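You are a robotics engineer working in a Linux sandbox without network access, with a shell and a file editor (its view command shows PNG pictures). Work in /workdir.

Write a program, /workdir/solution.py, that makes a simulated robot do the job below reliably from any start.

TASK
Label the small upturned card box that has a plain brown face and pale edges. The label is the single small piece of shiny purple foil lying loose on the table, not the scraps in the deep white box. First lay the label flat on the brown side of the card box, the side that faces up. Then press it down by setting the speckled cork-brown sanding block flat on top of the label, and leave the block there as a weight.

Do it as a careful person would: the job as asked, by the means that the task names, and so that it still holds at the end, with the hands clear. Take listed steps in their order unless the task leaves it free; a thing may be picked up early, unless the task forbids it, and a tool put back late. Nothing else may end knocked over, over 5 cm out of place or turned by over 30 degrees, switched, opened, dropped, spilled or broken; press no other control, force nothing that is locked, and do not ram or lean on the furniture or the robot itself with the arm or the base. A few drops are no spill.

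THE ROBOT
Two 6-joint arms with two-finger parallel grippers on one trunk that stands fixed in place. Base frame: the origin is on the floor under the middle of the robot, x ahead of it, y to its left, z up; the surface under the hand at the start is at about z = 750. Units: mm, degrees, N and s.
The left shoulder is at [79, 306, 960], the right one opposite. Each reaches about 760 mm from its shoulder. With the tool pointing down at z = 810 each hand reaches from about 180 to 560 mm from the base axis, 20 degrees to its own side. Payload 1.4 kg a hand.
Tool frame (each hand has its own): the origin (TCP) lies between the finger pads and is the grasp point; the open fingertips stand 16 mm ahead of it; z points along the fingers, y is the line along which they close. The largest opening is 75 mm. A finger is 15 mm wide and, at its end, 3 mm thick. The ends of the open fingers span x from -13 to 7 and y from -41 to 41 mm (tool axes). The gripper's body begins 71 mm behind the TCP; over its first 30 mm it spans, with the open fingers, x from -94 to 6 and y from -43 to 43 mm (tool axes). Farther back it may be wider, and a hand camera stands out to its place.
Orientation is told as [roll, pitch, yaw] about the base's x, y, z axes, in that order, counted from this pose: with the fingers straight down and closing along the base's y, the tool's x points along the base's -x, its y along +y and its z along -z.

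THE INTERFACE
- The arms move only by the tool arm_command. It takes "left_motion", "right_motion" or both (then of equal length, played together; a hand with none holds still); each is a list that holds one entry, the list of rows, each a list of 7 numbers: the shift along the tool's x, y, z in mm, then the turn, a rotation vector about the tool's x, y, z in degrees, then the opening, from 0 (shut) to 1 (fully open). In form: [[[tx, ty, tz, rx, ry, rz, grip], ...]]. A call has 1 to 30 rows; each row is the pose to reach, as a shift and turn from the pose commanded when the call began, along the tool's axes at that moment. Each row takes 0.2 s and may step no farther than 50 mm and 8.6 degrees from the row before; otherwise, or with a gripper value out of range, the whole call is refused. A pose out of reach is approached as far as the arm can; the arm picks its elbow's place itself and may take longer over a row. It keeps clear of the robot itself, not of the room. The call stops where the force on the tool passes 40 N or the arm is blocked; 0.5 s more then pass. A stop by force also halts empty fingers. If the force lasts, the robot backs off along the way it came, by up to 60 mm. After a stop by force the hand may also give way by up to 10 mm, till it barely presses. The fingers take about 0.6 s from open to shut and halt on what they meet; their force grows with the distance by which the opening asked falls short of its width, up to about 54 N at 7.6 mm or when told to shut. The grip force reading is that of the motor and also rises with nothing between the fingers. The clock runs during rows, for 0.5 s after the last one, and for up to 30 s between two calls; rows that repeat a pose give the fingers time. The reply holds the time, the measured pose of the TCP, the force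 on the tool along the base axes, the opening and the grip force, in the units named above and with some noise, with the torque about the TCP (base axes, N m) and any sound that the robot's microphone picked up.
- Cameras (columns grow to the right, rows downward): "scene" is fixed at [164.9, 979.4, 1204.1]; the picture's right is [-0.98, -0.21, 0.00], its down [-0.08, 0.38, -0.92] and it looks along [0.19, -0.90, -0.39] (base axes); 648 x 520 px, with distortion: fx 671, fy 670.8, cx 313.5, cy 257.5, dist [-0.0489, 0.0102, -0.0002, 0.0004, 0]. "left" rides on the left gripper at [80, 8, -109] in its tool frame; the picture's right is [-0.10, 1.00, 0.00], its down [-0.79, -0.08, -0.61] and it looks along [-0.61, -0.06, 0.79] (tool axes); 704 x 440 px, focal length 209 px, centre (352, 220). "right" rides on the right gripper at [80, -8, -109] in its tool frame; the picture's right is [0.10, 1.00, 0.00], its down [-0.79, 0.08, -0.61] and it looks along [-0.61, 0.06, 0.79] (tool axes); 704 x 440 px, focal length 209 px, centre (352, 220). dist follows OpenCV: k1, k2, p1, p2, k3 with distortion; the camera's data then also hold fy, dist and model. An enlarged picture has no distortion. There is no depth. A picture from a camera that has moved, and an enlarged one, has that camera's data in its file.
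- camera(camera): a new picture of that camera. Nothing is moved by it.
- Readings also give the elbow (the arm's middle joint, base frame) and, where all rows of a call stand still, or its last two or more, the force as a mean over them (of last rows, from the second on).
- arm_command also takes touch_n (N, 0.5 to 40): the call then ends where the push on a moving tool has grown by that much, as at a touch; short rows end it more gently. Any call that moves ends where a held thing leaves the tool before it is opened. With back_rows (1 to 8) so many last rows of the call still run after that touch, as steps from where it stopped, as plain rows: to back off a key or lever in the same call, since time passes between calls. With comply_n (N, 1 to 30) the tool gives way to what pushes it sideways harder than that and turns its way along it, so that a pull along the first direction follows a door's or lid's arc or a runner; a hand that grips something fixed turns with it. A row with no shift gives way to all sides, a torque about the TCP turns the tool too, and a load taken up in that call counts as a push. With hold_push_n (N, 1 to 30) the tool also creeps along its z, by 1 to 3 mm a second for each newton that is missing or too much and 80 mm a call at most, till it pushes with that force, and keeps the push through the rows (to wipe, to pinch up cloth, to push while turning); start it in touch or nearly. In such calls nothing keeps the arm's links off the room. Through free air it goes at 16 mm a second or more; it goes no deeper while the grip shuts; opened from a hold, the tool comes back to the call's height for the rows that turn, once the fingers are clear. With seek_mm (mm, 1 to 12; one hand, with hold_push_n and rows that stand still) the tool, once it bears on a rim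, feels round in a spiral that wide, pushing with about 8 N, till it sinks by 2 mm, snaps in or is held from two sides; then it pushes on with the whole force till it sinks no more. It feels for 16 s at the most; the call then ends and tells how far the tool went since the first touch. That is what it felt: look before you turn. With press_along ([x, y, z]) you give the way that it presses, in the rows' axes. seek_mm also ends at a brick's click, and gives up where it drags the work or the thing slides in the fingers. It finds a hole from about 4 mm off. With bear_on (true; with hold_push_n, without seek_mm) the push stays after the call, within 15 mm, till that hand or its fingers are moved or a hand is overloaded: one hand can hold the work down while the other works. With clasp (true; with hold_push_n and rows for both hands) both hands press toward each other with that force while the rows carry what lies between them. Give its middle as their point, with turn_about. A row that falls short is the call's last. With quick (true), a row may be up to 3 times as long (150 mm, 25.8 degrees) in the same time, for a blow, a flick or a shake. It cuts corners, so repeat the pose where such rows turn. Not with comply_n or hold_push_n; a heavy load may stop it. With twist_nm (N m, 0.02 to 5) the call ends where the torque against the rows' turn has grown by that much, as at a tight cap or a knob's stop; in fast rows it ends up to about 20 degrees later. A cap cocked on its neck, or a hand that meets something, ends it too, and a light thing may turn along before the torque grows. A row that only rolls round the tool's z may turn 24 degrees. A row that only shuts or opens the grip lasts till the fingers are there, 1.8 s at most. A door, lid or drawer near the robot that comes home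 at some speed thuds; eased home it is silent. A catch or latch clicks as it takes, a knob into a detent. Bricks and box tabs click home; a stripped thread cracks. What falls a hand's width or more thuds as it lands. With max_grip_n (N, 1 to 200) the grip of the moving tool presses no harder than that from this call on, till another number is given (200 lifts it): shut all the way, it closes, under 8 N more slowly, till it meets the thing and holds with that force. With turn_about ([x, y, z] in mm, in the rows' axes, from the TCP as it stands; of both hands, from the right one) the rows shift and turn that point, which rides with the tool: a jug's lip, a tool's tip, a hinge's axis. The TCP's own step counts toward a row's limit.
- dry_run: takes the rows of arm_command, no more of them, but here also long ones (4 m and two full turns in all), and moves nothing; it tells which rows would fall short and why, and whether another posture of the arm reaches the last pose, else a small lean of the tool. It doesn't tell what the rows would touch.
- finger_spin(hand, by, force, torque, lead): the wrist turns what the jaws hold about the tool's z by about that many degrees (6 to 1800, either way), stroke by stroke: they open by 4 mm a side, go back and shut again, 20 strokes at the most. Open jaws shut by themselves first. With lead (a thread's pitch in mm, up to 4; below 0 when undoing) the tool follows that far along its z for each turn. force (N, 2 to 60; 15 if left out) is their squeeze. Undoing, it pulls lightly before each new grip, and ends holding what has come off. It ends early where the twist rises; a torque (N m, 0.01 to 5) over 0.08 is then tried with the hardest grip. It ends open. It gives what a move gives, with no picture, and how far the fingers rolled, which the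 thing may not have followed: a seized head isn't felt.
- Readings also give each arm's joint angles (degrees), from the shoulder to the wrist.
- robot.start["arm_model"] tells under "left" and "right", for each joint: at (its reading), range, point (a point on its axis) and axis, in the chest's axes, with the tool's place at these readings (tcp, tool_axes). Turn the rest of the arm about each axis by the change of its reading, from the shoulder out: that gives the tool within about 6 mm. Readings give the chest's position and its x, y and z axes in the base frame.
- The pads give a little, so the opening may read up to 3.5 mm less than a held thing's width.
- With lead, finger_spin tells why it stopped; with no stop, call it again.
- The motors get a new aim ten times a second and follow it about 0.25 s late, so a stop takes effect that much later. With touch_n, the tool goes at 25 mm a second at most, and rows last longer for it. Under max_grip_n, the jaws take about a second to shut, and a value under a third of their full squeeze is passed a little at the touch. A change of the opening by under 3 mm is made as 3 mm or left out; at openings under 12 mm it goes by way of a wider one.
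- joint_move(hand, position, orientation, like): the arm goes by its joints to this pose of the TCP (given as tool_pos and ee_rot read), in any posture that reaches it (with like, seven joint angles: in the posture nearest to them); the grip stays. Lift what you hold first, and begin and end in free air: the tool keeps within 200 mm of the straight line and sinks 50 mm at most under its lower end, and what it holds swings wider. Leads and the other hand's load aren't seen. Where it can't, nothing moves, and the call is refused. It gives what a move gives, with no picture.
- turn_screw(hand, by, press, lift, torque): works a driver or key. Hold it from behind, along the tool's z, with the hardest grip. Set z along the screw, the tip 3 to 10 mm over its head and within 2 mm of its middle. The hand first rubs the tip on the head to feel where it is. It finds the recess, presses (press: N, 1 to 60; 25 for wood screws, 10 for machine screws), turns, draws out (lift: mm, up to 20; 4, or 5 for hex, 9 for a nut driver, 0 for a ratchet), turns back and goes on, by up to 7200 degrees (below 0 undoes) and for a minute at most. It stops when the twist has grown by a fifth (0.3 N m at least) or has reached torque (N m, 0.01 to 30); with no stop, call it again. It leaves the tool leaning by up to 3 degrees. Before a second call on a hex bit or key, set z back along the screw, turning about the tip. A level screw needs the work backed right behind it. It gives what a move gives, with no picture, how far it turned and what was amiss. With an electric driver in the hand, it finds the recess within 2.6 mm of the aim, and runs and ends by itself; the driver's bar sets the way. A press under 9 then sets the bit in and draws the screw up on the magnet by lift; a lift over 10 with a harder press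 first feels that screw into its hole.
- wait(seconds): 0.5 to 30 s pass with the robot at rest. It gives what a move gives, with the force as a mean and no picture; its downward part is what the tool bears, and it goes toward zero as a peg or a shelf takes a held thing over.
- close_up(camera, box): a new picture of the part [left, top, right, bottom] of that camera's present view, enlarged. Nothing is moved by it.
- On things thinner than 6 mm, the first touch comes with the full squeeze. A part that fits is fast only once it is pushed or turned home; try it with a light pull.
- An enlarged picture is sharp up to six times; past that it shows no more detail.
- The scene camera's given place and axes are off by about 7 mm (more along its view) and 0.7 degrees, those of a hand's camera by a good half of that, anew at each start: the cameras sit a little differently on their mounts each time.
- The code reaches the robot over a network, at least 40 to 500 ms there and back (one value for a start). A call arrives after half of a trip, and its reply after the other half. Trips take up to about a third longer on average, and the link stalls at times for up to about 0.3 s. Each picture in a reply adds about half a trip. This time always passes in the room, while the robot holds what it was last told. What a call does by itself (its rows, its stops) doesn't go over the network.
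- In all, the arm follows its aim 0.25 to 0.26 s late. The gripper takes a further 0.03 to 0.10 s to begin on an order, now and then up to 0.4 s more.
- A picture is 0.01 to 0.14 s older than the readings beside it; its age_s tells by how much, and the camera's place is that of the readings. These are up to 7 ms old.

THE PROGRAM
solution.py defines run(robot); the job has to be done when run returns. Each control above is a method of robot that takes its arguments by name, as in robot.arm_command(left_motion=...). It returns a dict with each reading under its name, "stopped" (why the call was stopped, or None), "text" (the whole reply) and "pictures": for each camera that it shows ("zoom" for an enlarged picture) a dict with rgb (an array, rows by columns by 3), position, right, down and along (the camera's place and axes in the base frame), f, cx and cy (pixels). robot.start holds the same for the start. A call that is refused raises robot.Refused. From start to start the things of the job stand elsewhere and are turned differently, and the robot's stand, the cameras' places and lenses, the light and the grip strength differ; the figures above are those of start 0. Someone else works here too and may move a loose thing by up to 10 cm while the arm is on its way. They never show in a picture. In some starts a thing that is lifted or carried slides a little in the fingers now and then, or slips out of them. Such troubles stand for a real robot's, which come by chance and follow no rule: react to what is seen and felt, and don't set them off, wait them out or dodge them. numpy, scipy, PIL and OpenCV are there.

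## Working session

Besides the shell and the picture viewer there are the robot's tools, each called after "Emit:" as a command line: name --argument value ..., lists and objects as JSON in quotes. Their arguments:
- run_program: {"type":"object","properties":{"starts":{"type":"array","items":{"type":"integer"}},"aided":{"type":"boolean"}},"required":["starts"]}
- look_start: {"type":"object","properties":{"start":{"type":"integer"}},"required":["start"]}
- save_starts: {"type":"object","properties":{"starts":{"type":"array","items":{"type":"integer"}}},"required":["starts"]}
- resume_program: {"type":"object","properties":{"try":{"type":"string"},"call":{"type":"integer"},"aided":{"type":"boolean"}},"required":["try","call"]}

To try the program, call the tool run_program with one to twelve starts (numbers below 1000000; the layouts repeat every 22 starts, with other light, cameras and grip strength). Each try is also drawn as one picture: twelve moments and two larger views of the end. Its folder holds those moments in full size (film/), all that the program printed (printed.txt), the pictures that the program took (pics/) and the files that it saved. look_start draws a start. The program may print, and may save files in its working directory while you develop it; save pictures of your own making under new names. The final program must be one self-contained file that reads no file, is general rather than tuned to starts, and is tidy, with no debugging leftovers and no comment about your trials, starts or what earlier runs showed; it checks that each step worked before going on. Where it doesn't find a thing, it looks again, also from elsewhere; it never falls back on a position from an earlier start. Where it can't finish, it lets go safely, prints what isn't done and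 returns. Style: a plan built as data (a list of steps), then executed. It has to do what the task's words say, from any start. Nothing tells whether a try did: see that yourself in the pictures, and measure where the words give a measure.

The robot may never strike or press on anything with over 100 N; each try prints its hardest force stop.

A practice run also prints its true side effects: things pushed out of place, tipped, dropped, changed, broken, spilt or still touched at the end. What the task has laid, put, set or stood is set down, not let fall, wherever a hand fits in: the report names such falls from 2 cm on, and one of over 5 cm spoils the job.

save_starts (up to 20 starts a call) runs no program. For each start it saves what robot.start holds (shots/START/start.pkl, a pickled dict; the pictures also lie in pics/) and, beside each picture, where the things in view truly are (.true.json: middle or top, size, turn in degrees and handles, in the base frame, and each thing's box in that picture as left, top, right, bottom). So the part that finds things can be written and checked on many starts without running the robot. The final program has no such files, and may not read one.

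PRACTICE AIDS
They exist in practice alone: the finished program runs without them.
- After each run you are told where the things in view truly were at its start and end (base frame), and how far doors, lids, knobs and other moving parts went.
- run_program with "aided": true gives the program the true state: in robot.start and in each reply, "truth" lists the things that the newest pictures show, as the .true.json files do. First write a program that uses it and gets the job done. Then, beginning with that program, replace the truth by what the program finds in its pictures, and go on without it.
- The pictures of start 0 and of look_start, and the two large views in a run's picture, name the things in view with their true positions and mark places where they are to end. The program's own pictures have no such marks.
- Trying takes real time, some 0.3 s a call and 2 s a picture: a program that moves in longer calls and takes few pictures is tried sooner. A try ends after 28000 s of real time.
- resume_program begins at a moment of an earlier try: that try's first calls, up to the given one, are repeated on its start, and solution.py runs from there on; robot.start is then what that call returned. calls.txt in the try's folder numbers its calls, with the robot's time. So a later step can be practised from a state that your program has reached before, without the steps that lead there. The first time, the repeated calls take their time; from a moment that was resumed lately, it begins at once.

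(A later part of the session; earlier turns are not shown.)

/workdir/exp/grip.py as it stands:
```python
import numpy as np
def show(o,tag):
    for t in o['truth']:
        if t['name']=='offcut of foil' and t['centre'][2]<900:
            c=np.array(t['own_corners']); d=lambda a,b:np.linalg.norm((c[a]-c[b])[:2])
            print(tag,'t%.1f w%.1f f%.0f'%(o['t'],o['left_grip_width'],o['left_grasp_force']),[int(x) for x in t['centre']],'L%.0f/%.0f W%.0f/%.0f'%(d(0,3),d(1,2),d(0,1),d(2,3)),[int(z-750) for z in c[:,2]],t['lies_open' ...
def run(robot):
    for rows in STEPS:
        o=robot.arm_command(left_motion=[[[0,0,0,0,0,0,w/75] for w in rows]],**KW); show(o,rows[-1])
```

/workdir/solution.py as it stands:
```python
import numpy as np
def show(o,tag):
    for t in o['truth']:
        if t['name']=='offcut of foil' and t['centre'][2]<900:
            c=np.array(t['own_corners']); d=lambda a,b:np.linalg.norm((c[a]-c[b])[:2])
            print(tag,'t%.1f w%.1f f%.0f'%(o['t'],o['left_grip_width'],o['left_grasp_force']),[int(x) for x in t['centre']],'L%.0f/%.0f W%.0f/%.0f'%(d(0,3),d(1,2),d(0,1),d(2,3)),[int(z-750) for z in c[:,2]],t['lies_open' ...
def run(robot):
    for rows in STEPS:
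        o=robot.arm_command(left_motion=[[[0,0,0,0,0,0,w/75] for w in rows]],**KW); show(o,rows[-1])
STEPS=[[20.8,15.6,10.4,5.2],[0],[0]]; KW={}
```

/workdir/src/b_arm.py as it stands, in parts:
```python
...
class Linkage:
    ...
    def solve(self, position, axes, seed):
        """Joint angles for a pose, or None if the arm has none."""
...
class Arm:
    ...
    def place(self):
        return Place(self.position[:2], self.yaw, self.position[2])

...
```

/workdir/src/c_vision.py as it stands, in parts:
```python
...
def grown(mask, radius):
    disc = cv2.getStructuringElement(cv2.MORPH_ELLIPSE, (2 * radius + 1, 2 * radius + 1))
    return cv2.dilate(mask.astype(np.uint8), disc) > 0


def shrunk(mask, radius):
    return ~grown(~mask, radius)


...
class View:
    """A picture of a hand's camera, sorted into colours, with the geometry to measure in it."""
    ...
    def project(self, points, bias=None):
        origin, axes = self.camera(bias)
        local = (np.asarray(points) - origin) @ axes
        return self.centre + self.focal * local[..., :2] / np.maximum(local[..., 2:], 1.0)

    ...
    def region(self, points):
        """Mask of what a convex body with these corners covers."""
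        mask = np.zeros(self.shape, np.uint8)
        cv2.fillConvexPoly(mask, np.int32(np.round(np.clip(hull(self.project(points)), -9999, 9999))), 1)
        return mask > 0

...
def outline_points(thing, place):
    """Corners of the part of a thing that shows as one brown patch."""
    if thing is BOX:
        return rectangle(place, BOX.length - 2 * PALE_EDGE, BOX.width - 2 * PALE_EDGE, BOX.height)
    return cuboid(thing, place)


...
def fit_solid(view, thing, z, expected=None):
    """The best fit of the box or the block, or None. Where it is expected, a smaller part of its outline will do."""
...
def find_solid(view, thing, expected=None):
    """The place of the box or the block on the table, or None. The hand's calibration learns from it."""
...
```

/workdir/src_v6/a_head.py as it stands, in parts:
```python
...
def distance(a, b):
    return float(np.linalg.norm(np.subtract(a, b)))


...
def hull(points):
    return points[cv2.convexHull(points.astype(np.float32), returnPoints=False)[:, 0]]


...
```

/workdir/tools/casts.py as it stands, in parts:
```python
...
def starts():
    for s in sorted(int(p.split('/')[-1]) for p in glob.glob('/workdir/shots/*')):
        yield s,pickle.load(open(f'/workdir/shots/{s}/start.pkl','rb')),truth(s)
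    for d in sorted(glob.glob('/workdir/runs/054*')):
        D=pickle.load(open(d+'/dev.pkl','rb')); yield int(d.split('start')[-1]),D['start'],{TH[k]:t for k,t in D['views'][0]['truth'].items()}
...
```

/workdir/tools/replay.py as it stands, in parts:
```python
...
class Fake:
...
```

```bash
cd /workdir && d=$(ls -d runs/054_start209*) && ls $d && sed -n 1,200p $d/dev.txt | cut -c1-220
```

```text
calls.txt
dev.pkl
dev.txt
film
film.png
pics
printed.txt
solution.py
  0   0.0 r LOOK  card[ 123.5 -363.8   27.2] labe[ 60.   34.7   7.2] len95 o1.54 | b [ -5.8 -15.1  11.6] sd [ 0.8  0.6  4.1] tw0.0 m [-1.9 -0.3  2.7] 1 
  0   0.0 l LOOK  sand[  1.2 -17.1  -0.2] labe[-1.1 -7.4  1. ] len68 o0.97 | b [-0.9 -1.   2.4] sd [ 0.5  0.6  1.4] tw0.0 m [-0.8  0.3  2.3] 1 
  0   0.0 ===== find the card box
  1   2.6 r move [ 316.4 -156.2  916.9] y1 p0 v36 err [ 0.3 -0.3 -0.7] dy-0.1 F [-3.3 -0.3 -1. ] w75.0 
  2   5.0 r move [ 260. -330.  940.] y-0 p0 v36 err [-1.6 -0.3  0.2] dy-0.1 F [ 1.1  0.8 -2.3] w75.0 
  3   8.2 l move [ 408.    39.9  879.9] y-45 p0 v36 err [ 1.   0.8  1.2] dy-0.1 F [-5.3  5.3 -1.3] w75.0 
  4   8.2 l LOOK  sand[ -3.1 -10.6  -0.6] labe[-3.1 -3.6 -1.1] len72 o1.02 | b [-0.8 -1.1  2. ] sd [ 0.5  0.7  1.7] tw-0.2 m [-0.7  0.2  2.1] 2 
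  5  10.4 l move [ 414.5   52.1  878.1] y-45 p0 v36 err [-0.3 -0.  -2.1] dy-0.1 F [ 5.8 -3.9  1.5] w75.0 
  6  10.4 l LOOK  sand[-0.1 -9.1 -0.4] labe[-0.5 -1.9 -0.9] len72 o1.01 | b [-0.7 -1.   1.3] sd [ 0.6  0.8  1.9] tw-0.2 m [-0.7  0.2  2.1] 2 
  7  13.5 l move [ 330.  230.  940.] y-14 p0 v36 err [-1.  -0.1 -0.2] dy0.2 F [-1.8  0.1 -0.6] w75.0 
  8  13.5 l LOOK  card[ 0.7 -1.2 -0.7] sand[  0.5 -17.3  -0.7] labe[-0.6 -6.5  1.3] len68 o0.98 | b [-0.7 -1.5  2.4] sd [ 0.4  0.6  1.3] tw-0.5 m [-0.8  0.3  2.3] 3 
  9  15.3 l move [ 348.6  269.1  889. ] y-6 p0 v36 err [ 0.7  0.4 -1.2] dy-0.0 F [ 0.1 -0.3  2.1] w75.0 
 10  15.3 l LOOK  card[-0.4 -0.5 -1. ] sand[ -2.3 -14.8  -0.4] labe[-3.1 -4.  -1.4] len70 o0.98 | b [-0.7 -1.5  1.2] sd [ 0.3  0.5  1.2] tw-0.5 m [-0.8  0.3  2.3] 4 
 10  15.3 ===== pick up the label
 11  19.0 l move [ 391.4   35.4  864. ] y-38 p0 v36 err [-1.2  0.1  0.6] dy0.2 F [-4.2  4.2 -0.8] w75.0 
 12  19.0 l LOOK  sand[ -3.7 -10.2  -0.9] labe[-2.7 -3.3 -1.4] len70 o1.00 | b [-0.7 -1.4  0.7] sd [ 0.5  0.5  1.6] tw-0.6 m [-0.8  0.3  2.3] 4 
 13  21.3 l move [ 390.6   85.5  864. ] y-20 p0 v36 err [ 0.4  0.6 -1.6] dy-0.3 F [ 3.9 -2.6  0.1] w75.0 
 14  23.4 l move [ 390.6   85.5  787. ] y-19 p0 v22 err [-0.3  0.2  0.2] dy0.0 F [-0.2  0.7  1.7] w75.0 
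 15  23.4 l LOOK  sand[ -1.6 -12.4  -0.1] labe[-2.4 -0.4  0.2] len68 o0.99 | b [-0.7 -1.3  0.6] sd [ 0.5  0.5  1.8] tw-0.6 m [-0.8  0.2  2.3] 5 
 16  25.3 l grip 26.0 w 25.8 F 1.3 [ 389.7   86.3  784.6] foil[375, 55, 754] L66/68 W48/48 y27 z[7, 0, 2, 6] o1.00 sand[416.0, -98.0, 765.0] y-73.0 ft[750.0, 780.0]
 17  26.7 l move [ 391.4   84.4  765. ] y-18 p0 v10 err [-1.  -0.   0.1] dy-0.1 F [-0.5  0.8  2.3] w25.8 
 18  28.8 l move [ 391.4   84.4  745.4] y-18 p0 v5 err [-0.7 -0.8  6.5] dy-0.1 F [-0.6  1.3  4.7] w25.8 
 18  28.8 #### DOWN c3 [-0.8  9.7] h5 out1 roll0.2 push5 F5 p0 rel15
 18  28.8    learn_height [-0.8 -1.3 -0.3]
 19  30.6 l grip 0.0 w 1.1 F 5.1 [ 390.7   82.6  751. ] foil[382, 62, 764] L50/52 W47/42 y27 z[28, 40, 0, 0] o0.85 sand[416.0, -98.0, 765.0] y-73.0 ft[750.0, 780.0]
 19  30.6 #### SHUT w1.1 foil[382, 62, 764] L50/52 W47/42 y27 z[28, 40, 0, 0] o0.85
 20  32.6 l move [ 390.7   82.6  771. ] y-18 p0 v5 err [-0.4  1.2 -1.6] dy0.0 F [ 0.1 -0.5 -2.2] w1.1 foil[380, 58, 768] L57/66 W48/42 y36 z[14, 11, 0, 7] o1.00
 21  35.7 l move [ 390.2   83.8  920. ] y-18 p0 v22 err [-0.2  1.6 -1.4] dy-0.3 F [-7.6  5.3 -3.2] w1.1 foil[379, 59, 916] L59/67 W48/41 y36 z[13, 9, 0, 8] o1.00
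 22  35.7 l LOOK  sand[-3.9 -7.1 -0.6]  | b [-0.8 -1.3 -0.4] sd [ 0.5  0.6  1.5] tw-0.6 m [-0.8  0.2  2.3] 5 hold [ -8.8 -26.1] 1.0
 22  35.7 #### pick foil[379, 59, 916] L59/67 W48/41 y36 z[13, 7, 0, 8] o1.00 
 22  35.7 ===== lay the label on the box
 23  40.6 l move [ 341.5  288.9  920. ] y41 p0 v22 err [ 0.4 -1.1  0.4] dy-0.3 F [ 3.7 -0.4  0.7] w1.1 foil[357, 267, 908] L56/65 W47/40 y95 z[14, 0, 15, 27] o0.93
 24  40.6 l LOOK  card[-0.1 -0.8 -1. ]  | b [-0.6 -1.4  1.2] sd [ 0.6  0.6  0.5] tw-0.6 m [-0.8  0.2  2.3] 5 hold [ -8.8 -26.1] 1.0
 25  43.2 l move [ 312.4  297.7  905. ] y41 p0 v10 err [ 0.3  0.3 -0.2] dy-0.1 F [ 3.  -0.5  0.1] w1.1 foil[328, 278, 891] L56/65 W47/41 y95 z[14, 0, 15, 27] o0.92
 26  43.2 l LOOK  card[-0.9 -0.5 -1. ]  | b [-0.2 -1.2  0.7] sd [ 0.6  0.6  0.5] tw-0.6 m [-0.8  0.2  2.3] 5 hold [ -8.8 -26.1] 1.0
 27  45.2 l move [ 324.7  259.3  905. ] y41 p0 v22 err [-1.6  0.3 -0.9] dy-0.2 F [-3.3  0.6 -1.2] w1.1 foil[339, 241, 890] L56/65 W46/40 y95 z[15, 0, 16, 29] o0.93
 28  48.9 l move [ 305.8  305.2  828. ] y41 p0 v10 err [-1.2 -0.4 -1.8] dy-0.3 F [ 0.2 -2.1  1.2] w1.1 foil[322, 282, 823] L57/66 W48/43 y94 z[3, 5, 0, 5] o1.00
 29  50.5 l move [ 305.8  305.2  816. ] y41 p0 v5 err [-2.1 -0.9  3.8] dy0.1 F [-0.2  0.5  5.7] w1.1 foil[318, 285, 834] L49/52 W47/43 y85 z[28, 41, 0, 0] o0.81
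 30  51.8 l move [ 303.7  304.4  813.5] y41 p0 v5 err [-0.6  0.2  6.1] dy0.2 F [  1.7   0.   11.1] w1.1 foil[317, 286, 834] L49/51 W46/42 y85 z[29, 42, 0, 0] o0.82
 31  53.9 l grip 14.0 w 14.1 F 0.5 [ 302.6  304.5  820.6] foil[320, 280, 833] L51/53 W47/43 y82 z[27, 40, 0, 0] o0.78 sand[416.0, -98.0, 765.0] y-73.0 ft[750.0, 780.0]
 31  53.9 #### LETGO foil[320, 280, 833] L51/53 W47/43 y82 z[27, 40, 0, 0] o0.78
 32  55.5 l move [ 302.6  304.5  842.6] y41 p0 v10 err [-0.5 -0.3 -0. ] dy0.0 F [ 0.9  0.9 -2.5] w14.1 
 33  57.0 l move [ 313.9  290.6  840. ] y41 p0 v10 err [ 0.5  0.3 -1.4] dy0.3 F [-1.7  0.3 -0.2] w14.1 
 34  59.4 l move [ 313.9  290.6  814.9] y41 p0 v5 err [-0.9 -0.9  4.9] dy-0.3 F [ 1.5  0.4  7.6] w13.9 
 35  60.9 l move [ 313.   289.7  812.4] y41 p0 v5 err [-0.2 -0.3  7.1] dy-0.0 F [  1.4   0.9  11.7] w13.9 
 35  60.9 #### DOWN c3 [-2.8 17.8] h3 out1 roll0.2 push7 F12 p0 rel43
 36  63.3 l grip 39.0 w 38.9 F 1.3 [ 312.3  289.9  820.7] foil[316, 284, 821] L57/67 W49/43 y94 z[4, 9, 4, 0] o1.00 sand[416.0, -98.0, 765.0] y-73.0 ft[750.0, 780.0]
 37  65.2 l move [ 312.3  289.9  834.7] y41 p0 v5 err [-1.   0.4 -0. ] dy0.0 F [-0.1 -0.2 -2.5] w38.9 
 38  66.4 l move [ 311.3  290.3  864. ] y41 p0 v22 err [-0.1  0.5  0.9] dy0.1 F [ 0.8 -0.5 -2.4] w38.9 
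 39  67.7 l grip 75.0 w 75.0 F -2.0 [ 311.5  291.1  865.1] foil[316, 285, 821] L58/66 W49/43 y93 z[2, 8, 0, 0] o1.00 sand[416.0, -98.0, 765.0] y-73.0 ft[750.0, 780.0]
 39  67.7 ####   withdrawn foil[316, 285, 821] L58/66 W49/43 y93 z[2, 8, 0, 0] o1.00
 40  70.7 l move [ 347.7  269.6  895. ] y-6 p0 v36 err [-1.7  0.5 -1.2] dy0.0 F [-4.2  0.9 -1.5] w75.0 
 41  70.7 l LOOK  card[-0.3 -1.  -1.4] sand[ -3.9 -15.   -0.6] labe[-1.5 -2.   3.1]^ len68 o0.99 | b [-0.7 -1.3  0.9] sd [ 0.4  0.5  1.2] tw-0.4 m [-0.8  0.3  2.3] 6 
 41  70.7 #### lay  foil[316, 285, 821] L58/66 W49/43 y93 z[2, 8, 0, 0] o1.00 
 41  70.7 ===== smooth the label out
 41  70.7 #### smoo foil[316, 285, 821] L58/66 W49/43 y93 z[2, 8, 0, 0] o1.00 
 41  70.7 ===== bring the block within reach
 42  73.8 l move [ 346.2  270.1  940. ] y-6 p0 v36 err [ 0.2 -1.2  0.8] dy-0.0 F [-0.4  0.6 -2.6] w75.0 
 43  75.7 l move [ 260.  340.  940.] y0 p0 v36 err [ 0.  -0.   0.4] dy0.0 F [ 3.1  0.5  2.2] w75.0 
 44  78.4 r move [ 387.6 -175.9  864. ] y28 p0 v36 err [ 0.   0.5 -0.2] dy0.1 F [-5.3 -2.3 -0.1] w75.0 
 45  78.4 r LOOK  sand[ 24.7   5.    7.1] labe[-30.8  82.7   8.7] len87 o1.05 | b [ -6.9 -15.7   5.3] sd [ 0.7  0.6  3.2] tw0.0 m [-1.9 -0.3  2.7] 1 
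 46  80.8 r move [ 381.8 -183.7  864. ] y28 p0 v22 err [-1.1 -0.7 -1. ] dy-0.1 F [ 4.8  2.7 -0.1] w75.0 
 47  82.1 r move [ 383.5 -194.7  864. ] y29 p0 v36 err [ 0.2 -0.7 -0.7] dy0.1 F [ 4.7  2.4  0. ] w75.0 
 48  82.1 r LOOK  sand[ 24.1   2.5   7.8] labe[-22.5  52.  -61.9] len74 o0.87 | b [ -7.3 -15.8   2.4] sd [ 0.7  0.7  2.8] tw0.0 m [-1.9 -0.3  2.7] 1 
 49  88.1 r move [ 402.5 -150.2  864. ] y-65 p0 v36 err [-1.1 -0.4 -0.9] dy0.1 F [ 4.3  0.8  0. ] w75.0 
 50  90.4 r move [438.4 -91.8 794. ] y-65 p0 v22 err [ 0.4 -1.   0.7] dy0.2 F [-7.1 -3.7  0.6] w75.0 
 51  90.4 r LOOK   | b [ -7.3 -15.8   2.4] sd [ 0.7  0.7  2.8] tw0.0 m [-1.9 -0.3  2.6] 2 
 51  90.4 ####!!!!! bring the block within reach Setback('the sanding block has gone from under the hand') foil[316, 285, 821] L58/66 W49/43 y93 z[2, 8, 0, 0] o1.00
 52  93.5 r move [ 403.  -151.6  864. ] y-65 p0 v22 err [-0.3 -0.8 -1.5] dy0.0 F [ 7.3  3.9 -1. ] w75.0 
 52  93.5 ===== pick up the label
 53  95.3 r move [ 361.  -218.9  905.8] y-65 p0 v36 err [-1.3 -0.1  0.2] dy0.0 F [ 4.1  2.3  0.3] w75.0 
 54  99.3 r move [ 265.  -327.   932.4] y0 p0 v36 err [-0.6  0.   0.3] dy0.0 F [ 2.8 -0.9  0.8] w75.0 
 55 101.2 l move [ 318.2  341.   864. ] y9 p0 v36 err [ 0.8 -0.  -1.4] dy-0.1 F [-3.   0.4  0.4] w75.0 
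 56 101.2 l LOOK  card[-1.8 -1.1 -1.1] sand[-3.3 -9.7 -0.4] labe[-3.2 -1.7  4.6]^ len70 o1.02 | b [-0.8 -1.1 -0.1] sd [ 0.3  0.4  1.4] tw-0.3 m [-0.8  0.3  2.2] 7 
 57 103.4 l move [ 337.8  281.7  895. ] y-4 p0 v36 err [-1.6 -0.5 -1.8] dy-0.2 F [-1.3  0.4 -1. ] w75.0 
 58 103.4 l LOOK  card[-0.8 -2.  -1.1] sand[ -1.5 -14.5  -0.6] labe[-1.3 -2.2  2.5]^ len69 o0.99 | b [-1.  -1.3  0.8] sd [ 0.3  0.4  1.2] tw-0.3 m [-0.8  0.3  2.2] 8 
 59 106.6 l move [ 332.5  317.3  864. ] y-39 p0 v36 err [ 0.6  0.3  0.4] dy0.2 F [ 3.  -0.1  0. ] w75.0 
 60 107.8 l move [ 332.5  317.3  856. ] y-39 p0 v22 err [-1.   0.3 -0.9] dy-0.1 F [-0.2 -1.2  0.9] w75.0 
 61 107.8 l LOOK  card[-1.5  0.3 -0.9] labe[-2.3  1.2  3.1]^ len71 o0.98 | b [-0.6 -1.2 -0.2] sd [ 0.3  0.4  0.5] tw-0.3 m [-0.8  0.3  2.2] 9 
 62 109.9 l grip 26.0 w 26.2 F 1.7 [ 332.   317.1  852.9] foil[316, 285, 821] L58/66 W49/43 y93 z[2, 8, 0, 0] o1.00 sand[418.0, -16.0, 765.0] y-73.0 ft[750.0, 780.0]
 63 111.4 l move [ 328.4  321.5  834. ] y-39 p0 v10 err [-0.8 -0.4 -1.6] dy-0.0 F [-0.6 -1.1  2.3] w26.2 
 64 113.2 l move [ 328.4  321.5  816. ] y-39 p0 v5 err [-1.1 -0.2  2.9] dy-0.0 F [-1.2 -0.4  5. ] w26.2 
 65 114.5 l move [ 327.3  321.3  813.5] y-39 p0 v5 err [-0.3  0.2  5.1] dy0.2 F [ 1.3 -0.1  8.2] w26.2 
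 65 114.5 #### DOWN c2 [ 4.6  5.5] h0 out1 roll0.2 push5 F8 p0 rel-43
 65 114.5    learn_height [-0.5 -1.2  1.3]
 66 117.1 l grip 0.0 w 0.0 F 8.7 [ 325.   322.3  820.1] foil[328, 299, 833] L46/45 W47/33 y118 z[39, 30, 0, 8] o0.76 sand[418.0, -16.0, 765.0] y-73.0 ft[750.0, 780.0]
 66 117.1 #### SHUT w0.0 foil[328, 299, 833] L46/45 W47/33 y118 z[39, 30, 0, 8] o0.76
 67 118.8 l grip 26.0 w 26.0 F 1.0 [ 323.2  322.4  821.2] foil[326, 292, 833] L49/44 W47/33 y135 z[36, 30, 0, 7] o0.79 sand[418.0, -16.0, 765.0] y-73.0 ft[750.0, 780.0]
 67 118.8 ####!!!!! pick up the label Setback('the fingertips slid over the label') foil[326, 292, 833] L49/44 W47/33 y135 z[36, 30, 0, 7] o0.79
 68 120.2 l move [ 323.2  322.4  864. ] y-38 p0 v22 err [-0.9  1.5  1.2] dy0.2 F [ 0.1  0.  -2.7] w26.0 
 69 121.7 l grip 75.0 w 74.8 F -1.1 [ 323.1  322.9  866.2] foil[326, 291, 826] L56/53 W47/34 y132 z[0, 7, 10, 8] o0.87 sand[418.0, -16.0, 765.0] y-73.0 ft[750.0, 780.0]
 69 121.7 ===== smooth the label out
 70 124.8 l move [ 338.7  284.8  895. ] y-3 p0 v36 err [-1.1  0.1 -1.1] dy-0.0 F [-2.8  1.  -1.2] w74.8 
 71 124.8 l LOOK  card[-0.9 -1.4 -1. ] sand[ -1.3 -14.2  -0.6] labe[-0.2 -4.3  3.9]^ len63 o0.80 | b [-0.9 -1.4  0.8] sd [ 0.3  0.4  1.2] tw-0.3 m [-0.8  0.3  2.3] 10 
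 72 128.4 l move [ 325.8  286.7  864. ] y46 p0 v36 err [ 0.3 -0.6  0.6] dy0.0 F [ 3.3 -0.4 -0.1] w74.8 
 73 129.7 l move [ 325.8  286.7  840. ] y46 p0 v22 err [-1.5 -0.1 -0.1] dy0.2 F [ 0.3 -0.6  1.4] w74.8 
 74 129.7 l LOOK  card[-2.1  0.2 -0.6] labe[-2.7 -0.1  3.9]^ len65 o0.87 | b [-0.4 -0.8  0. ] sd [ 0.3  0.4  0.3] tw-0.3 m [-0.8  0.3  2.2] 11 
 75 131.9 l grip 34.0 w 34.0 F 1.5 [ 323.6  287.5  836.8] foil[326, 290, 826] L56/53 W48/34 y133 z[0, 8, 11, 8] o0.87 sand[418.0, -16.0, 765.0] y-73.0 ft[750.0, 780.0]
 76 134.1 l move [ 323.3  290.9  816. ] y46 p0 v5 err [-1.1 -0.6  3.2] dy0.2 F [ 0.9 -1.3  4.4] w33.8 
 77 135.3 l move [ 322.2  290.4  813.5] y45 p0 v5 err [-0.1 -1.   5.5] dy-0.0 F [ 3.   0.8  9.2] w34.0 
 77 135.3 #### DOWN c3 [-11.5  22.6] h0 out1 roll-0.6 push4 F9 p0 rel48
 78 137.6 l move [ 320.2  268.   816. ] y45 p0 v5 err [ 1.4  1.3  3.5] dy-0.2 F [ 2.5  1.2  1.1] w34.0 
 79 139.5 l move [ 321.6  269.3  833.5] y45 p0 v5 err [-0.2  0.3  0.3] dy0.0 F [-0.1 -0.8 -2.5] w34.0 
 80 140.9 l move [ 321.4  269.6  864. ] y45 p0 v22 err [-0.6  0.2  1. ] dy-0.0 F [ 0.8 -0.5 -1.6] w34.0 
 81 142.4 l grip 75.0 w 74.8 F -0.6 [ 321.   269.8  865.2] foil[324, 271, 822] L57/57 W48/35 y132 z[2, 11, 4, 0] o0.87 sand[418.0, -16.0, 765.0] y-73.0 ft[750.0, 780.0]
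 81 142.4 ####   withdrawn foil[324, 271, 822] L57/57 W48/35 y132 z[2, 11, 4, 0] o0.87
 82 143.8 l move [ 340.9  308.7  895. ] y45 p0 v36 err [-1.1  0.6 -0.7] dy-0.0 F [-4.4 -1.3 -0.9] w74.8 
 83 143.8 l LOOK  card[-1.9 -0.3 -0.8] labe[-1.9  0.3  1.9]^ len66 o0.86 | b [-0.3 -0.9  0.3] sd [ 0.4  0.4  0.4] tw-0.3 m [-0.8  0.3  2.3] 12 
 83 143.8 #### smoo foil[324, 271, 822] L57/57 W48/35 y132 z[2, 11, 4, 0] o0.87 
 83 143.8 ===== pick up the block
 84 150.4 l move [ 408.    27.8  864. ] y-43 p0 v36 err [-0.8  0.6  0.6] dy0.2 F [-4.6  4.4 -0.5] w74.8 
 85 150.4 l LOOK  sand[-2.3 -6.2 -0.9]  | b [-0.3 -1.   0.9] sd [ 0.5  0.5  1.1] tw-0.2 m [-0.8  0.3  2.3] 12 
 86 153.4 l move [ 408.4    0.3  864. ] y-74 p3 v36 err [ 1.2 -1.3 -0.2] dy-0.1 F [-3.9  2.7 -0.1] w74.8 
 87 155.3 l move [414.6 -18.4 794. ] y-74 p3 v22 err [ 1.3 -1.6  0.8] dy0.1 F [-5.1  4.8 -0.1] w74.8 
 88 155.3 l LOOK  sand[-0.5 -5.1 -0.6]  | b [-0.2 -1.   2.8] sd [ 0.6  0.5  0.8] tw-0.2 m [-0.8  0.3  2.2] 13 
 89 159.0 l move [416.3 -17.3 760. ] y-74 p3 v5 err [-2.3  2.1 -2.2] dy0.0 F [-5.4  4.6  0.9] w74.8 
 90 161.2 l grip 50.0 w 61.1 F 1.1 [415.5 -15.6 757.5] foil[324, 271, 822] L57/57 W48/35 y132 z[2, 11, 4, 0] o0.87 sand[416.0, -17.0, 765.0] y-73.0 ft[750.0, 780.0]
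 91 163.2 l move [415.5 -15.6 777.5] y-74 p3 v5 err [-1.1  1.8 -4.6] dy0.0 F [ 1.3 -1.2 -1.9] w61.1 sand[414.0, -16.0, 780.0] y-73.0 ft[764.0, 795.0]
 92 165.4 l move [ 408.2    4.7  871.5] y-74 p3 v22 err [ 0.3 -0.2 -1.4] dy-0.1 F [-1.4  0.1 -2.6] w61.3 sand[408.0, 2.0, 865.0] y-73.0 ft[849.0, 882.0]
 93 165.4 l LOOK   | b [-0.2 -1.   2.8] sd [ 0.6  0.5  0.8] tw-0.2 m [-0.8  0.3  2.2] 13 hold [ 4.3  0. ] 20.0
 93 165.4 #### pick foil[324, 271, 822] L57/57 W48/35 y132 z[2, 11, 4, 0] o0.87 
 93 165.4 ===== set the block on the label
 94 167.1 l move [ 405.1   12.7  884. ] y-74 p3 v22 err [ 0.6  1.8  0. ] dy0.2 F [ 4.1 -5.4  1.2] w61.1 sand[405.0, 12.0, 880.0] y-73.0 ft[863.0, 896.0]
 95 171.0 l move [ 260.4  176.9  895. ] y-46 p3 v22 err [ 0.9 -1.   0.2] dy0.1 F [ 3.  -3.   0.2] w60.9 sand[263.0, 174.0, 892.0] y-45.0 ft[875.0, 910.0]
 96 171.0 l LOOK  card[ 0.8 -1.7 -0.5] labe[ 0.7 -0.8  1.4]^ len65 o0.90 | b [-0.3 -0.8  1.6] sd [ 0.3  0.3  0.8] tw-0.2 m [-0.8  0.3  2.2] 13 hold [ 3.6  0. ] 18.6
 97 173.7 l move [ 322.2  272.8  882.6] y-46 p3 v22 err [ 0.4  0.5 -2.5] dy0.1 F [-3.3 -0.1 -0.7] w60.9 sand[324.0, 271.0, 879.0] y-46.0 ft[862.0, 896.0]
 98 175.0 l move [ 322.2  272.8  867.6] y-46 p3 v10 err [-0.8 -0.1 -1.8] dy-0.0 F [ 0.1 -0.7  0.5] w60.9 sand[323.0, 271.0, 865.0] y-46.0 ft[848.0, 882.0]
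 99 175.0 l LOOK  card[-1.3 -0.8 -1.1]  | b [-0.3 -0.6 -0.2] sd [ 0.4  0.4  0.6] tw-0.2 m [-0.8  0.3  2.2] 13 hold [ 1.  0.] 16.5
100 177.2 l move [ 324.   270.9  849.5] y-46 p3 v5 err [-1.   0.7 -1.7] dy-0.0 F [-0.1  0.8  0.7] w60.9 sand[325.0, 271.0, 849.0] y-46.0 ft[832.0, 866.0]
101 178.0     step z846.2 F [-3.4  0.6  2.1] sand[325.0, 271.0, 847.0] y-46.0 ft[830.0, 864.0] foil[324, 271, 822] 
102 178.9     step z844.9 F [ 1.2  0.9  1.4] sand[325.0, 271.0, 846.0] y-46.0 ft[829.0, 863.0] foil[324, 271, 822] 
103 179.7     step z843.2 F [ 0.6  0.6  1.6] sand[325.0, 271.0, 844.0] y-46.0 ft[827.0, 861.0] foil[324, 271, 822] 
104 180.5     step z841.7 F [-0.8  0.6  2.4] sand[325.0, 271.0, 843.0] y-46.0 ft[826.0, 860.0] foil[324, 272, 822] 
105 181.5     step z840.3 F [ 1.1  1.3  1.7] sand[325.0, 271.0, 841.0] y-46.0 ft[824.0, 858.0] foil[325, 272, 822] 
106 182.4     step z839.0 F [-0.5 -0.2  1.4] sand[325.0, 271.0, 840.0] y-46.0 ft[823.0, 857.0] foil[325, 272, 822] 
107 183.2     step z837.4 F [ 0.6  0.4  0.9] sand[324.0, 271.0, 838.0] y-46.0 ft[821.0, 855.0] foil[324, 272, 822] 
108 184.1     step z835.6 F [ 2.4 -0.4  0.5] sand[325.0, 271.0, 836.0] y-46.0 ft[820.0, 853.0] foil[325, 272, 821] 
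109 184.9     step z834.7 F [ 0.4  0.9  2.2] sand[325.0, 271.0, 836.0] y-46.0 ft[819.0, 853.0] foil[325, 272, 820] 
110 185.7     step z834.4 F [ 0.9  0.8  1.5] sand[324.0, 271.0, 836.0] y-46.0 ft[819.0, 852.0] foil[325, 272, 820] 
111 187.0 l grip 75.0 w 75.0 F 1.3 [ 322.7  271.6  834.4] foil[325, 272, 819] L57/60 W50/35 y134 z[0, 0, 0, 0] o0.96 sand[325.0, 271.0, 834.0] y-46.0 ft[819.0, 849.0]
112 190.2 l move [ 322.7  271.6  872.4] y-47 p3 v5 err [-1.1  0.4  0.3] dy0.0 F [-0.4  1.7 -1.4] w75.0 
113 191.3 l grip 75.0 w 75.0 F -2.5 [ 321.6  272.   872.8] foil[325, 272, 819] L57/60 W50/35 y134 z[0, 0, 0, 0] o0.96 sand[325.0, 271.0, 834.0] y-46.0 ft[819.0, 849.0]
113 191.3 ####   withdrawn sand[325.0, 271.0, 834.0] y-46.0 ft[819.0, 849.0]
114 192.7 l move [ 341.8  252.   919. ] y-46 p0 v36 err [-2.2 -0.1 -1.3] dy0.2 F [-4.3  2.5 -1.6] w75.0 
115 192.7 l LOOK  card[-0.1 -1.3 -1. ] sand[-2.3  0.5 -2.2]^  | b [-0.2 -0.7  0.3] sd [ 0.4  0.5  0.4] tw-0.2 m [-0.8  0.3  2.3] 14 
115 192.7 #### set  foil[325, 272, 819] L57/60 W50/35 y134 z[0, 0, 0, 0] o0.96 sand[325.0, 271.0, 834.0] y-46.0 ft[819.0, 849.0]
115 192.7 ===== take the hands clear
116 194.4 l move [ 339.6  251.1  940. ] y-46 p0 v36 err [-0.8  0.8  1.3] dy0.1 F [-0.4 -0.3 -2. ] w75.0 
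117 197.4 l move [ 260.  340.  940.] y0 p0 v36 err [ 0.6  1.8  0.1] dy0.1 F [ 2.1 -1.   0.5] w75.0 
117 197.4 #### END t197 foil[325, 272, 819] L57/60 W50/35 y134 z[0, 0, 0, 0] o0.96 card[323.0, 273.0, 784.0] y-3.0 ft[750.0, 819.0] sand[325.0, 271.0, 834.0] y-46.0 ft[819.0, 849.0]
```

```bash
cd /workdir && cat tools/vw.py && cat tools/replay.py && cat tools/casts.py && ls runs/054_start209/pics | head
```

```text
# vw.py run n1 n2 ... : montage of the hand pictures taken at these call numbers
import sys,pickle,cv2,numpy as np
def load(d): return pickle.load(open(d+'/dev.pkl','rb'))
if __name__=='__main__':
    ims=[];D=None
    for a in sys.argv[1:]:
        if not a.isdigit(): D=load(a);name=a[5:];continue
        for v in D['views']:
            if v['n']==int(a):
                im=np.ascontiguousarray(v['pic']['rgb'][...,::-1]); cv2.putText(im,f"{name} {a} {v['side']}",(5,18),0,0.55,(0,255,255),1,cv2.LINE_AA); ims.append(im)
    if len(ims)%2: ims.append(ims[0]*0)
    cv2.imwrite('/workdir/view/a.png',np.vstack([np.hstack(ims[i:i+2]) for i in range(0,len(ims),2)]))
import sys,pickle,copy,time
exec(''.join(open(f'/workdir/src/{n}.py').read() for n in('a_head','b_arm','c_vision','d_job')))
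np.set_printoptions(precision=1,suppress=True,linewidth=200,sign=' ')
TH={t.name:t for t in(BOX,BLOCK,LABEL)}
class Fake:
    def __init__(s,start): s.start=start
def views(d,ns=None):
    D=pickle.load(open(d+'/dev.pkl','rb')); A={h:Arm(Fake(D['start']),h) for h in('left','right')}
    for v in D['views']:
        if ns and v['n'] not in ns: continue
        a=A[v['side']]; a.joints=v['joints']; a.width=v['width']; a.pitch=v['pitch']; a.white=v['white']
        a.grasp=v['load'] and (BY_SIDES if v['load']==BLOCK.name else BY_MIDDLE)._replace(hold=Hold(*v['hold'])); a.calibration.__dict__.update(copy.deepcopy(v['cal'])); a.calibration.sightings={}
        view=View(a,v['pic']); view.rec=v; view.places={TH[k]:Place(*p) for k,p in v['places'].items()}
        view.truth={TH[k]:t for k,t in v['truth'].items()}
        yield view
def tplace(th,t):
    if th is LABEL:
        c=np.array(t['own_corners']); return Place(np.array(t['centre'][:2]),bearing((c[2]-c[1]+c[3]-c[0])[:2]),t['centre'][2]-4)
    return Place(np.array(t['centre'][:2]),t['yaw']+(90 if th is BOX else 0),t['foot_top_z'][0])
exec(open('/workdir/tools/replay.py').read())
import glob,json
def truth(s):
    T={}
    for f in glob.glob(f'/workdir/shots/{s}/**/*.true.json',recursive=True):
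        d=json.load(open(f)); d=d if isinstance(d,list) else d.get('things',d)
        for t in d:
            k={'offcut of foil':LABEL,'upturned card box':BOX,'sanding block':BLOCK}.get(t['name'])
            if k and t['centre'][2]<900: T[k]=t
    return T
def starts():
    for s in sorted(int(p.split('/')[-1]) for p in glob.glob('/workdir/shots/*')):
        yield s,pickle.load(open(f'/workdir/shots/{s}/start.pkl','rb')),truth(s)
    for d in sorted(glob.glob('/workdir/runs/054*')):
        D=pickle.load(open(d+'/dev.pkl','rb')); yield int(d.split('start')[-1]),D['start'],{TH[k]:t for k,t in D['views'][0]['truth'].items()}
if __name__=='__main__':
    R=[]
    for s,st,T in starts():
        if LABEL not in T: continue
        for h in('left','right'):
            a=Arm(Fake(st),h); v=View(a,st['pictures'][h]); rgb=cv2.GaussianBlur(st['pictures'][h]['rgb'].astype(np.float32),(0,0),0.8)+2
            g=table_grid(4.0); d=np.linalg.norm(g-T[LABEL]['centre'][:2],axis=-1); S=v.sample(rgb,g,750)[(d>50)&(d<90)]; S=S[S.min(1)>5]
            if len(S)<200: continue
            w=np.median(S[S[:,2]>np.percentile(S[:,2],60)],axis=0)
            R.append([s,h=='left',*w,*np.log(w[:2]/w[1:]),*(np.log(a.white/w) if a.white is not None else [9,9,9])])
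    R=np.array(R); np.set_printoptions(precision=2)
    print(len(R)); 
    for k,n in((3,'green'),(5,'r/g'),(6,'g/b')): print(n,np.percentile(R[:,k],[0,1,5,25,50,75,95,99,100]),R[:,k].std().round(3))
    print(np.corrcoef(R[:,5],R[:,6])[0,1])
    e=R[:,7:]; bad=(np.abs(e[:,0]-e[:,1])>0.03)|(np.abs(e[:,2]-e[:,1])>0.03)|(np.abs(e[:,1])>0.25); print(R[bad])
000_left.json
000_left.png
000_right.json
000_right.png
000_scene.json
000_scene.png
005_left.json
005_left.png
008_left.json
008_left.png
```

```bash
cd /workdir && python3 tools/vw.py runs/054_start209 0 45 51
```

```text
(no output)
```

View /workdir/view/a.png

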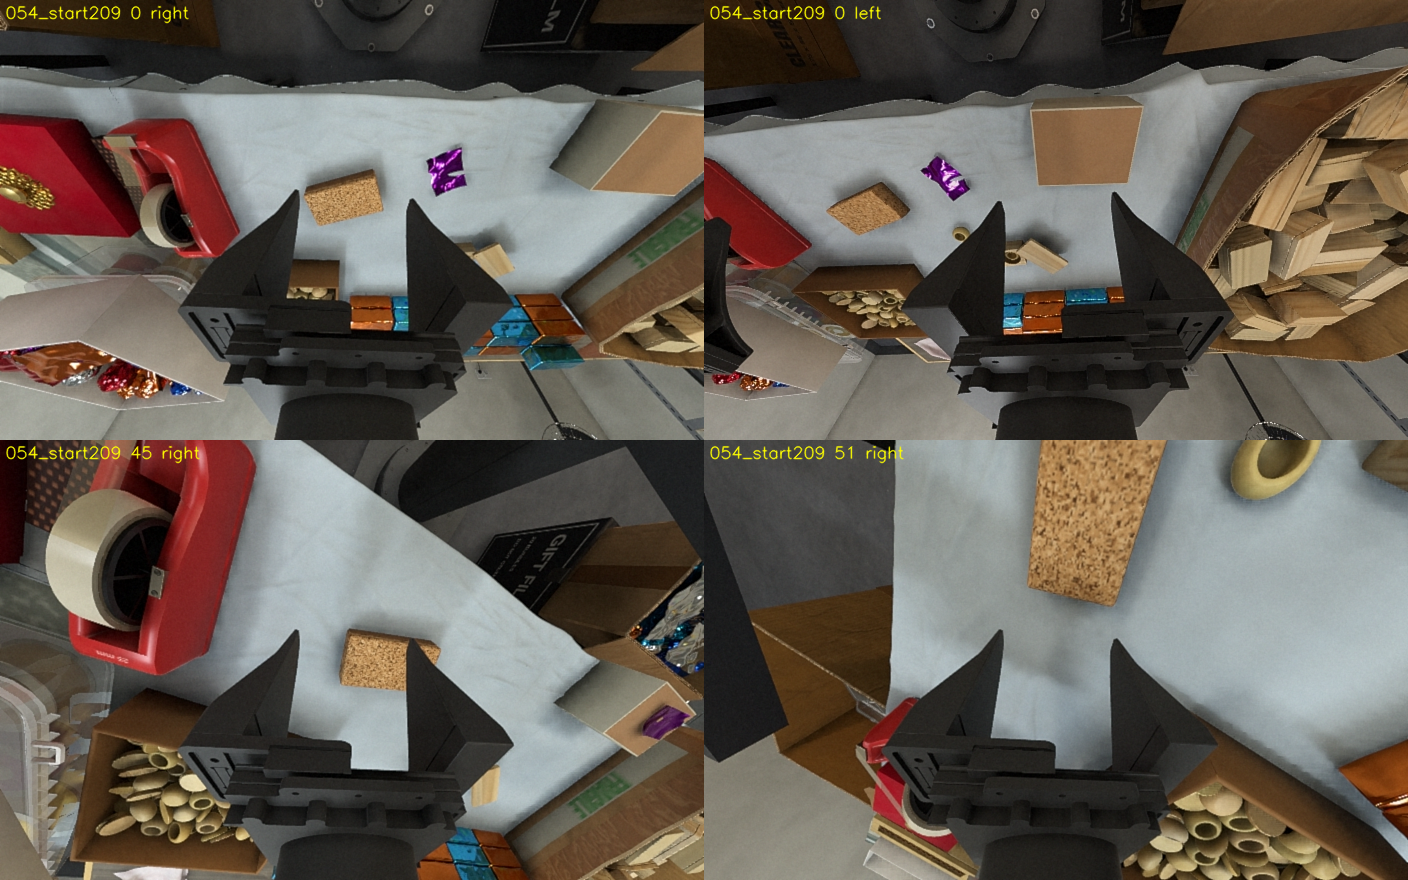

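```bash
cd /workdir && cat > tools/firsts.py <<'EOF'
exec(open('/workdir/tools/casts.py').read().split("if __name__")[0])
from multiprocessing import Pool
def one(x):
    s,st,T=x; out=[]
    for h in('left','right'):
        a=Arm(Fake(st),h); v=View(a,st['pictures'][h])
        for th in (BOX,BLOCK):
            b0,sp=a.calibration.bias.copy(),a.calibration.spread.copy()
            f=fit_solid(v,th,TABLE_Z)
            if f:
                d=f.bias-b0; m=float(np.sqrt(d@np.linalg.solve(sp+np.diag(DRIFT)**2,d)))
                ins=shrunk(v.region(outline_points(th,f.place)) if 0 else (lambda mask:(cv2.fillConvexPoly(mask,np.int32(hull(v.project(outline_points(th,f.place),f.bias))),1),mask>0)[1])(np.zeros(v.shape,np.uint8)),3)&~grown(v.hidden|v.purple,3)
                e=distance(f.place.xy,T[th]['centre'][:2]) if th in T else -1
                out.append((s,h,th.name,e,m,v.speckled[ins].mean(),f.support,f.doubt,*f.bias))
                find_solid(v,th)
            else: out.append((s,h,th.name,np.nan,0,0,0,0,0,0,0))
    return out
if __name__=='__main__':
    R=sum(Pool(8).map(one,list(starts())),[])
    for n in (BOX.name,BLOCK.name):
        for h in ('left','right'):
            r=[x for x in R if x[2]==n and x[1]==h]; f=np.array([x[3:] for x in r if not np.isnan(x[3])])
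            print(n,h,len(r),'found',len(f)); np.set_printoptions(precision=2)
            for k,nm in enumerate(('err','maha','speck')): print('   ',nm,np.percentile(f[:,k],[0,5,50,95,99,100]))
    for x in R:
        if x[3]>35 or x[3]==-1 or x[4]>3.2: print(x[:3],np.array(x[3:]))
EOF
nproc; time python3 tools/firsts.py
```

```text
2
card box left 134 found 120
    err [   0.25    0.99    4.66   17.98  440.7   448.57]
    maha [ 0.23  0.45  0.93  1.59  4.29  4.79]
    speck [ 0.    0.    0.    0.08  0.95  0.98]
card box right 134 found 126
    err [   0.7     3.4    14.     29.81   86.64  384.21]
    maha [ 0.25  0.42  0.91  1.64  2.65  5.23]
    speck [ 0.    0.    0.    0.02  0.06  0.98]
sanding block left 134 found 118
    err [  3.2    5.29  19.35  49.06  55.72  94.15]
    maha [ 0.21  0.61  1.32  2.1   2.56  2.66]
    speck [ 0.67  0.83  0.99  1.    1.    1.  ]
sanding block right 134 found 117
    err [  1.14   2.31   9.51  25.52  37.68  40.73]
    maha [ 0.04  0.32  1.    1.5   2.11  3.04]
    speck [ 0.62  0.95  1.    1.    1.    1.  ]
(3, 'left', 'sanding block') [55.91  1.43  0.95  0.8   0.07 -2.65  0.98  1.68]
(301, 'left', 'card box') [375.39   0.92   0.96   0.61   0.15  -1.89   0.12   3.47]
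(311, 'left', 'sanding block') [45.07  0.77  1.    1.    0.   -2.12  0.14  1.55]
(313, 'right', 'card box') [86.85  0.75  0.01  0.85  0.15 -1.51 -1.85 -0.84]
(313, 'right', 'sanding block') [40.73  0.05  1.    1.    0.   -1.54 -1.85 -0.74]
(329, 'left', 'card box') [441.15   4.79   0.91   0.72   0.11 -11.2    9.88   5.7 ]
(329, 'left', 'sanding block') [ 94.15   0.61   0.92   0.88   0.   -11.02   9.88   5.11]
(333, 'left', 'sanding block') [50.59  1.47  1.    0.96  0.   -3.05  0.97  1.23]
(334, 'left', 'sanding block') [ 38.38   0.7    1.     0.83   0.09   2.09   1.     4.99]
(335, 'right', 'card box') [86.01  0.69  0.    0.79  0.15 -0.97 -1.17 -2.59]
(335, 'right', 'sanding block') [38.05  0.15  1.    1.    0.   -1.01 -1.13 -2.01]
(337, 'right', 'card box') [73.43  1.47  0.    0.77  0.23  4.11  1.82 -0.87]
(337, 'right', 'sanding block') [ 35.75   1.6    1.     0.75   0.     3.46   1.82   5.43]
(349, 'left', 'card box') [448.57   2.14   0.92   0.78   0.21  -5.68   2.14   4.12]
(351, 'left', 'card box') [427.44   3.88   0.98   0.69   0.2   -7.09  10.31   4.88]
(355, 'left', 'sanding block') [54.75  1.14  1.    0.93  0.   -3.29  0.61  1.54]
(367, 'left', 'sanding block') [42.33  1.54  0.99  1.    0.   -1.   -0.42  4.74]
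(377, 'left', 'sanding block') [48.91  1.31  0.99  0.96  0.   -3.76 -0.52  1.97]
(378, 'left', 'sanding block') [ 36.03   1.4    1.     0.78   0.     1.27   1.81   1.18]
(379, 'right', 'card box') [80.19  0.58  0.    0.82  0.18  0.4   0.26 -2.86]
(382, 'left', 'sanding block') [ 36.64   1.15   0.96   0.84   0.     0.1    3.36   2.12]
(389, 'left', 'sanding block') [37.    1.63  1.    0.93  0.   -1.84  1.19  1.1 ]
(395, 'left', 'card box') [438.76   4.39   0.83   0.78   0.22 -10.05   9.17   5.93]
(399, 'left', 'sanding block') [49.89  1.26  0.98  0.76  0.06 -3.08  1.16  1.6 ]
(201, 'left', 'sanding block') [48.45  1.57  1.    0.96  0.02 -2.62  1.04  1.13]
(206, 'left', 'sanding block') [51.    0.43  1.    0.85  0.   -1.06  0.28  1.18]
(209, 'right', 'card box') [384.21   5.23   0.98   0.79   0.11  -5.79 -15.11  11.63]
real	2m24.012s
user	4m35.027s
sys	0m2.333s
```

```bash
cd /workdir && (cat exp/grip.py; echo "STEPS=[[20.8],[15.6],[10.4],[5.2],[0],[0]]; KW={}") > solution.py; grep -n "SHUT\|DOWN" runs/052_start81/dev.txt runs/054_start210/dev.txt | head -6 | cut -c1-200
```

```text
runs/052_start81/dev.txt:19: 14  25.0 #### DOWN c3 [  0.1  12.7] h6 out1 roll0.2 push5 F7 p0 rel6
runs/052_start81/dev.txt:22: 15  32.1 #### SHUT w1.3 foil[378, 168, 762] L31/44 W28/37 y7 z[35, 11, 12, 0] o0.72
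runs/052_start81/dev.txt:40: 29  59.0 #### DOWN c3 [-7.1 14.2] h2 out1 roll0.2 push7 F7 p0 rel-15
runs/052_start81/dev.txt:60: 45  92.7 #### DOWN c1 [ 3.8  8.5] h0 out-1 roll-0.6 push4 F6 p0 rel-61
runs/052_start81/dev.txt:63: 47  96.5 #### DOWN c1 [  6.7  10.3] h0 out-1 roll-0.6 push14 F9 p0 rel-62
runs/052_start81/dev.txt:78: 62 129.4 #### DOWN c3 [-2.8 13.4] h0 out1 roll-1.0 push4 F3 p0 rel-68
```

Emit:
resume_program --try "052_start81" --call 14 --aided true

```text
start 81: the program ran to its end; ended at 36 s after 6 calls; force stops 0; side effects: foil piece is still touched; picture: runs/063_start81/film.png
truly, at the start (base frame, mm): offcut of foil middle [375.0, 155.0, 754.0], its own corners [[333.0, 161.0, 761.0], [356.0, 119.0, 754.0], [417.0, 150.0, 756.0], [392.0, 191.0, 760.0]], 100% lying open; upturned card box middle [423.0, 387.0, 784.0], turned -43.0 degrees; sanding block middle [447.0, -29.0, 765.0], turned 63.0 degrees; free end of the tape middle [333.0, -228.0, 828.0], slid to 0.0 (shut 0.0, open 45.0); tape roll middle [417.0, -226.0, 808.0], turned to 0.0 degrees (shut 0.0, open 360.0); red tape dispenser middle [405.0, -226.0, 798.0], turned -89.0 degrees; wooden pot middle [490.0, 138.0, 758.0], turned -50.0 degrees; swivel lid middle [548.0, 293.0, 780.0], turned to 128.7 degrees (shut 0.0, open 135.0); wooden pot middle [548.0, 228.0, 761.0], turned -80.0 degrees; wooden box middle [550.0, 205.0, 763.0], turned -86.0 degrees; wooden box middle [369.0, 580.0, 846.0], turned 159.0 degrees; small patterned box middle [382.0, -297.0, 758.0], turned -92.0 degrees; swivel lid middle [373.0, 596.0, 851.0], turned to -0.0 degrees (shut 0.0, open 135.0); wooden pot lid middle [607.0, -38.0, 782.0], turned -108.0 degrees; wooden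 pot middle [599.0, -34.0, 762.0], turned 8.0 degrees; wooden pot middle [605.0, -59.0, 779.0], turned -115.0 degrees
truly, at the end (base frame, mm): offcut of foil middle [379.0, 159.0, 754.0], its own corners [[338.0, 160.0, 764.0], [365.0, 122.0, 753.0], [422.0, 160.0, 753.0], [388.0, 185.0, 750.0]], 100% lying open; upturned card box middle [423.0, 387.0, 784.0], turned -43.0 degrees; sanding block middle [447.0, -29.0, 765.0], turned 63.0 degrees; wooden pot middle [490.0, 138.0, 758.0], turned -50.0 degrees; wooden box middle [550.0, 205.0, 763.0], turned -86.0 degrees; wooden pot middle [548.0, 228.0, 761.0], turned -80.0 degrees; swivel lid middle [548.0, 293.0, 780.0], turned to 128.7 degrees (shut 0.0, open 135.0); free end of the tape middle [333.0, -228.0, 828.0], slid to 0.0 (shut 0.0, open 45.0); red gift box lid middle [386.0, -416.0, 783.0], turned -93.0 degrees; tape roll middle [417.0, -226.0, 808.0], turned to 0.0 degrees (shut 0.0, open 360.0); small patterned box middle [382.0, -297.0, 758.0], turned -92.0 degrees; red tape dispenser middle [405.0, -226.0, 798.0], turned -89.0 degrees; ball of spoilt foil middle [549.0, -306.0, 910.0], turned 98.0 degrees; wooden pot middle [599.0, -34.0, 762.0], turned 8.0 degrees; wooden pot lid middle [607.0, -38.0, 782.0], turned -108.0 degrees; offcut of foil middle [561.0, -366.0, 933.0], its own corners [[522.0, -327.0, 920.0], [549.0, -421.0, 932.0], [602.0, -405.0, 946.0], [576.0, -313.0, 927.0]], 100% lying open
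truly, parts that move: free end of the tape slides from 0 (shut) to 45 (open) mm: 0 at the start, 0 to 0 on the way, 0 at the end; tape roll turns from 0 (shut) to 360 (open) degrees: 0 at the start, 0 to 0 on the way, 0 at the end; swivel lid turns from 0 (shut) to 135 (open) degrees: 128.7 at the start, 128.7 to 128.7 on the way, 128.7 at the end; swivel lid turns from 0 (shut) to 135 (open) degrees: -0 at the start, -0 to -0 on the way, -0 at the end; swivel lid turns from 0 (shut) to 135 (open) degrees: 128.7 at the start, 128.7 to 128.7 on the way, 128.7 at the end; swivel lid turns from 0 (shut) to 135 (open) degrees: -0 at the start, -0 to -0 on the way, -0 at the end; swivel lid turns from 0 (shut) to 135 (open) degrees: 0 at the start, 0 to 0 on the way, 0 at the end; swivel lid turns from 0 (shut) to 135 (open) degrees: -0 at the start, -0 to -0 on the way, -0 at the end
20.8 t26.0 w20.9 f0 [375, 157, 753] L68/68 W48/48 [9, 4, 5, 6] 1.0
15.6 t27.1 w15.9 f0 [376, 159, 753] L58/68 W48/45 [9, 4, 5, 1] 1.0
10.4 t32.8 w10.9 f0 [376, 160, 753] L57/69 W47/45 [9, 4, 5, 1] 1.0
5.2 t34.1 w5.9 f0 [379, 160, 755] L56/68 W48/42 [16, 7, 3, 1] 1.0
0 t35.0 w1.0 f57 [379, 159, 754] L56/69 W47/42 [14, 3, 3, 0] 1.0
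0 t35.9 w1.0 f58 [379, 159, 754] L56/69 W47/42 [14, 3, 3, 0] 1.0
```

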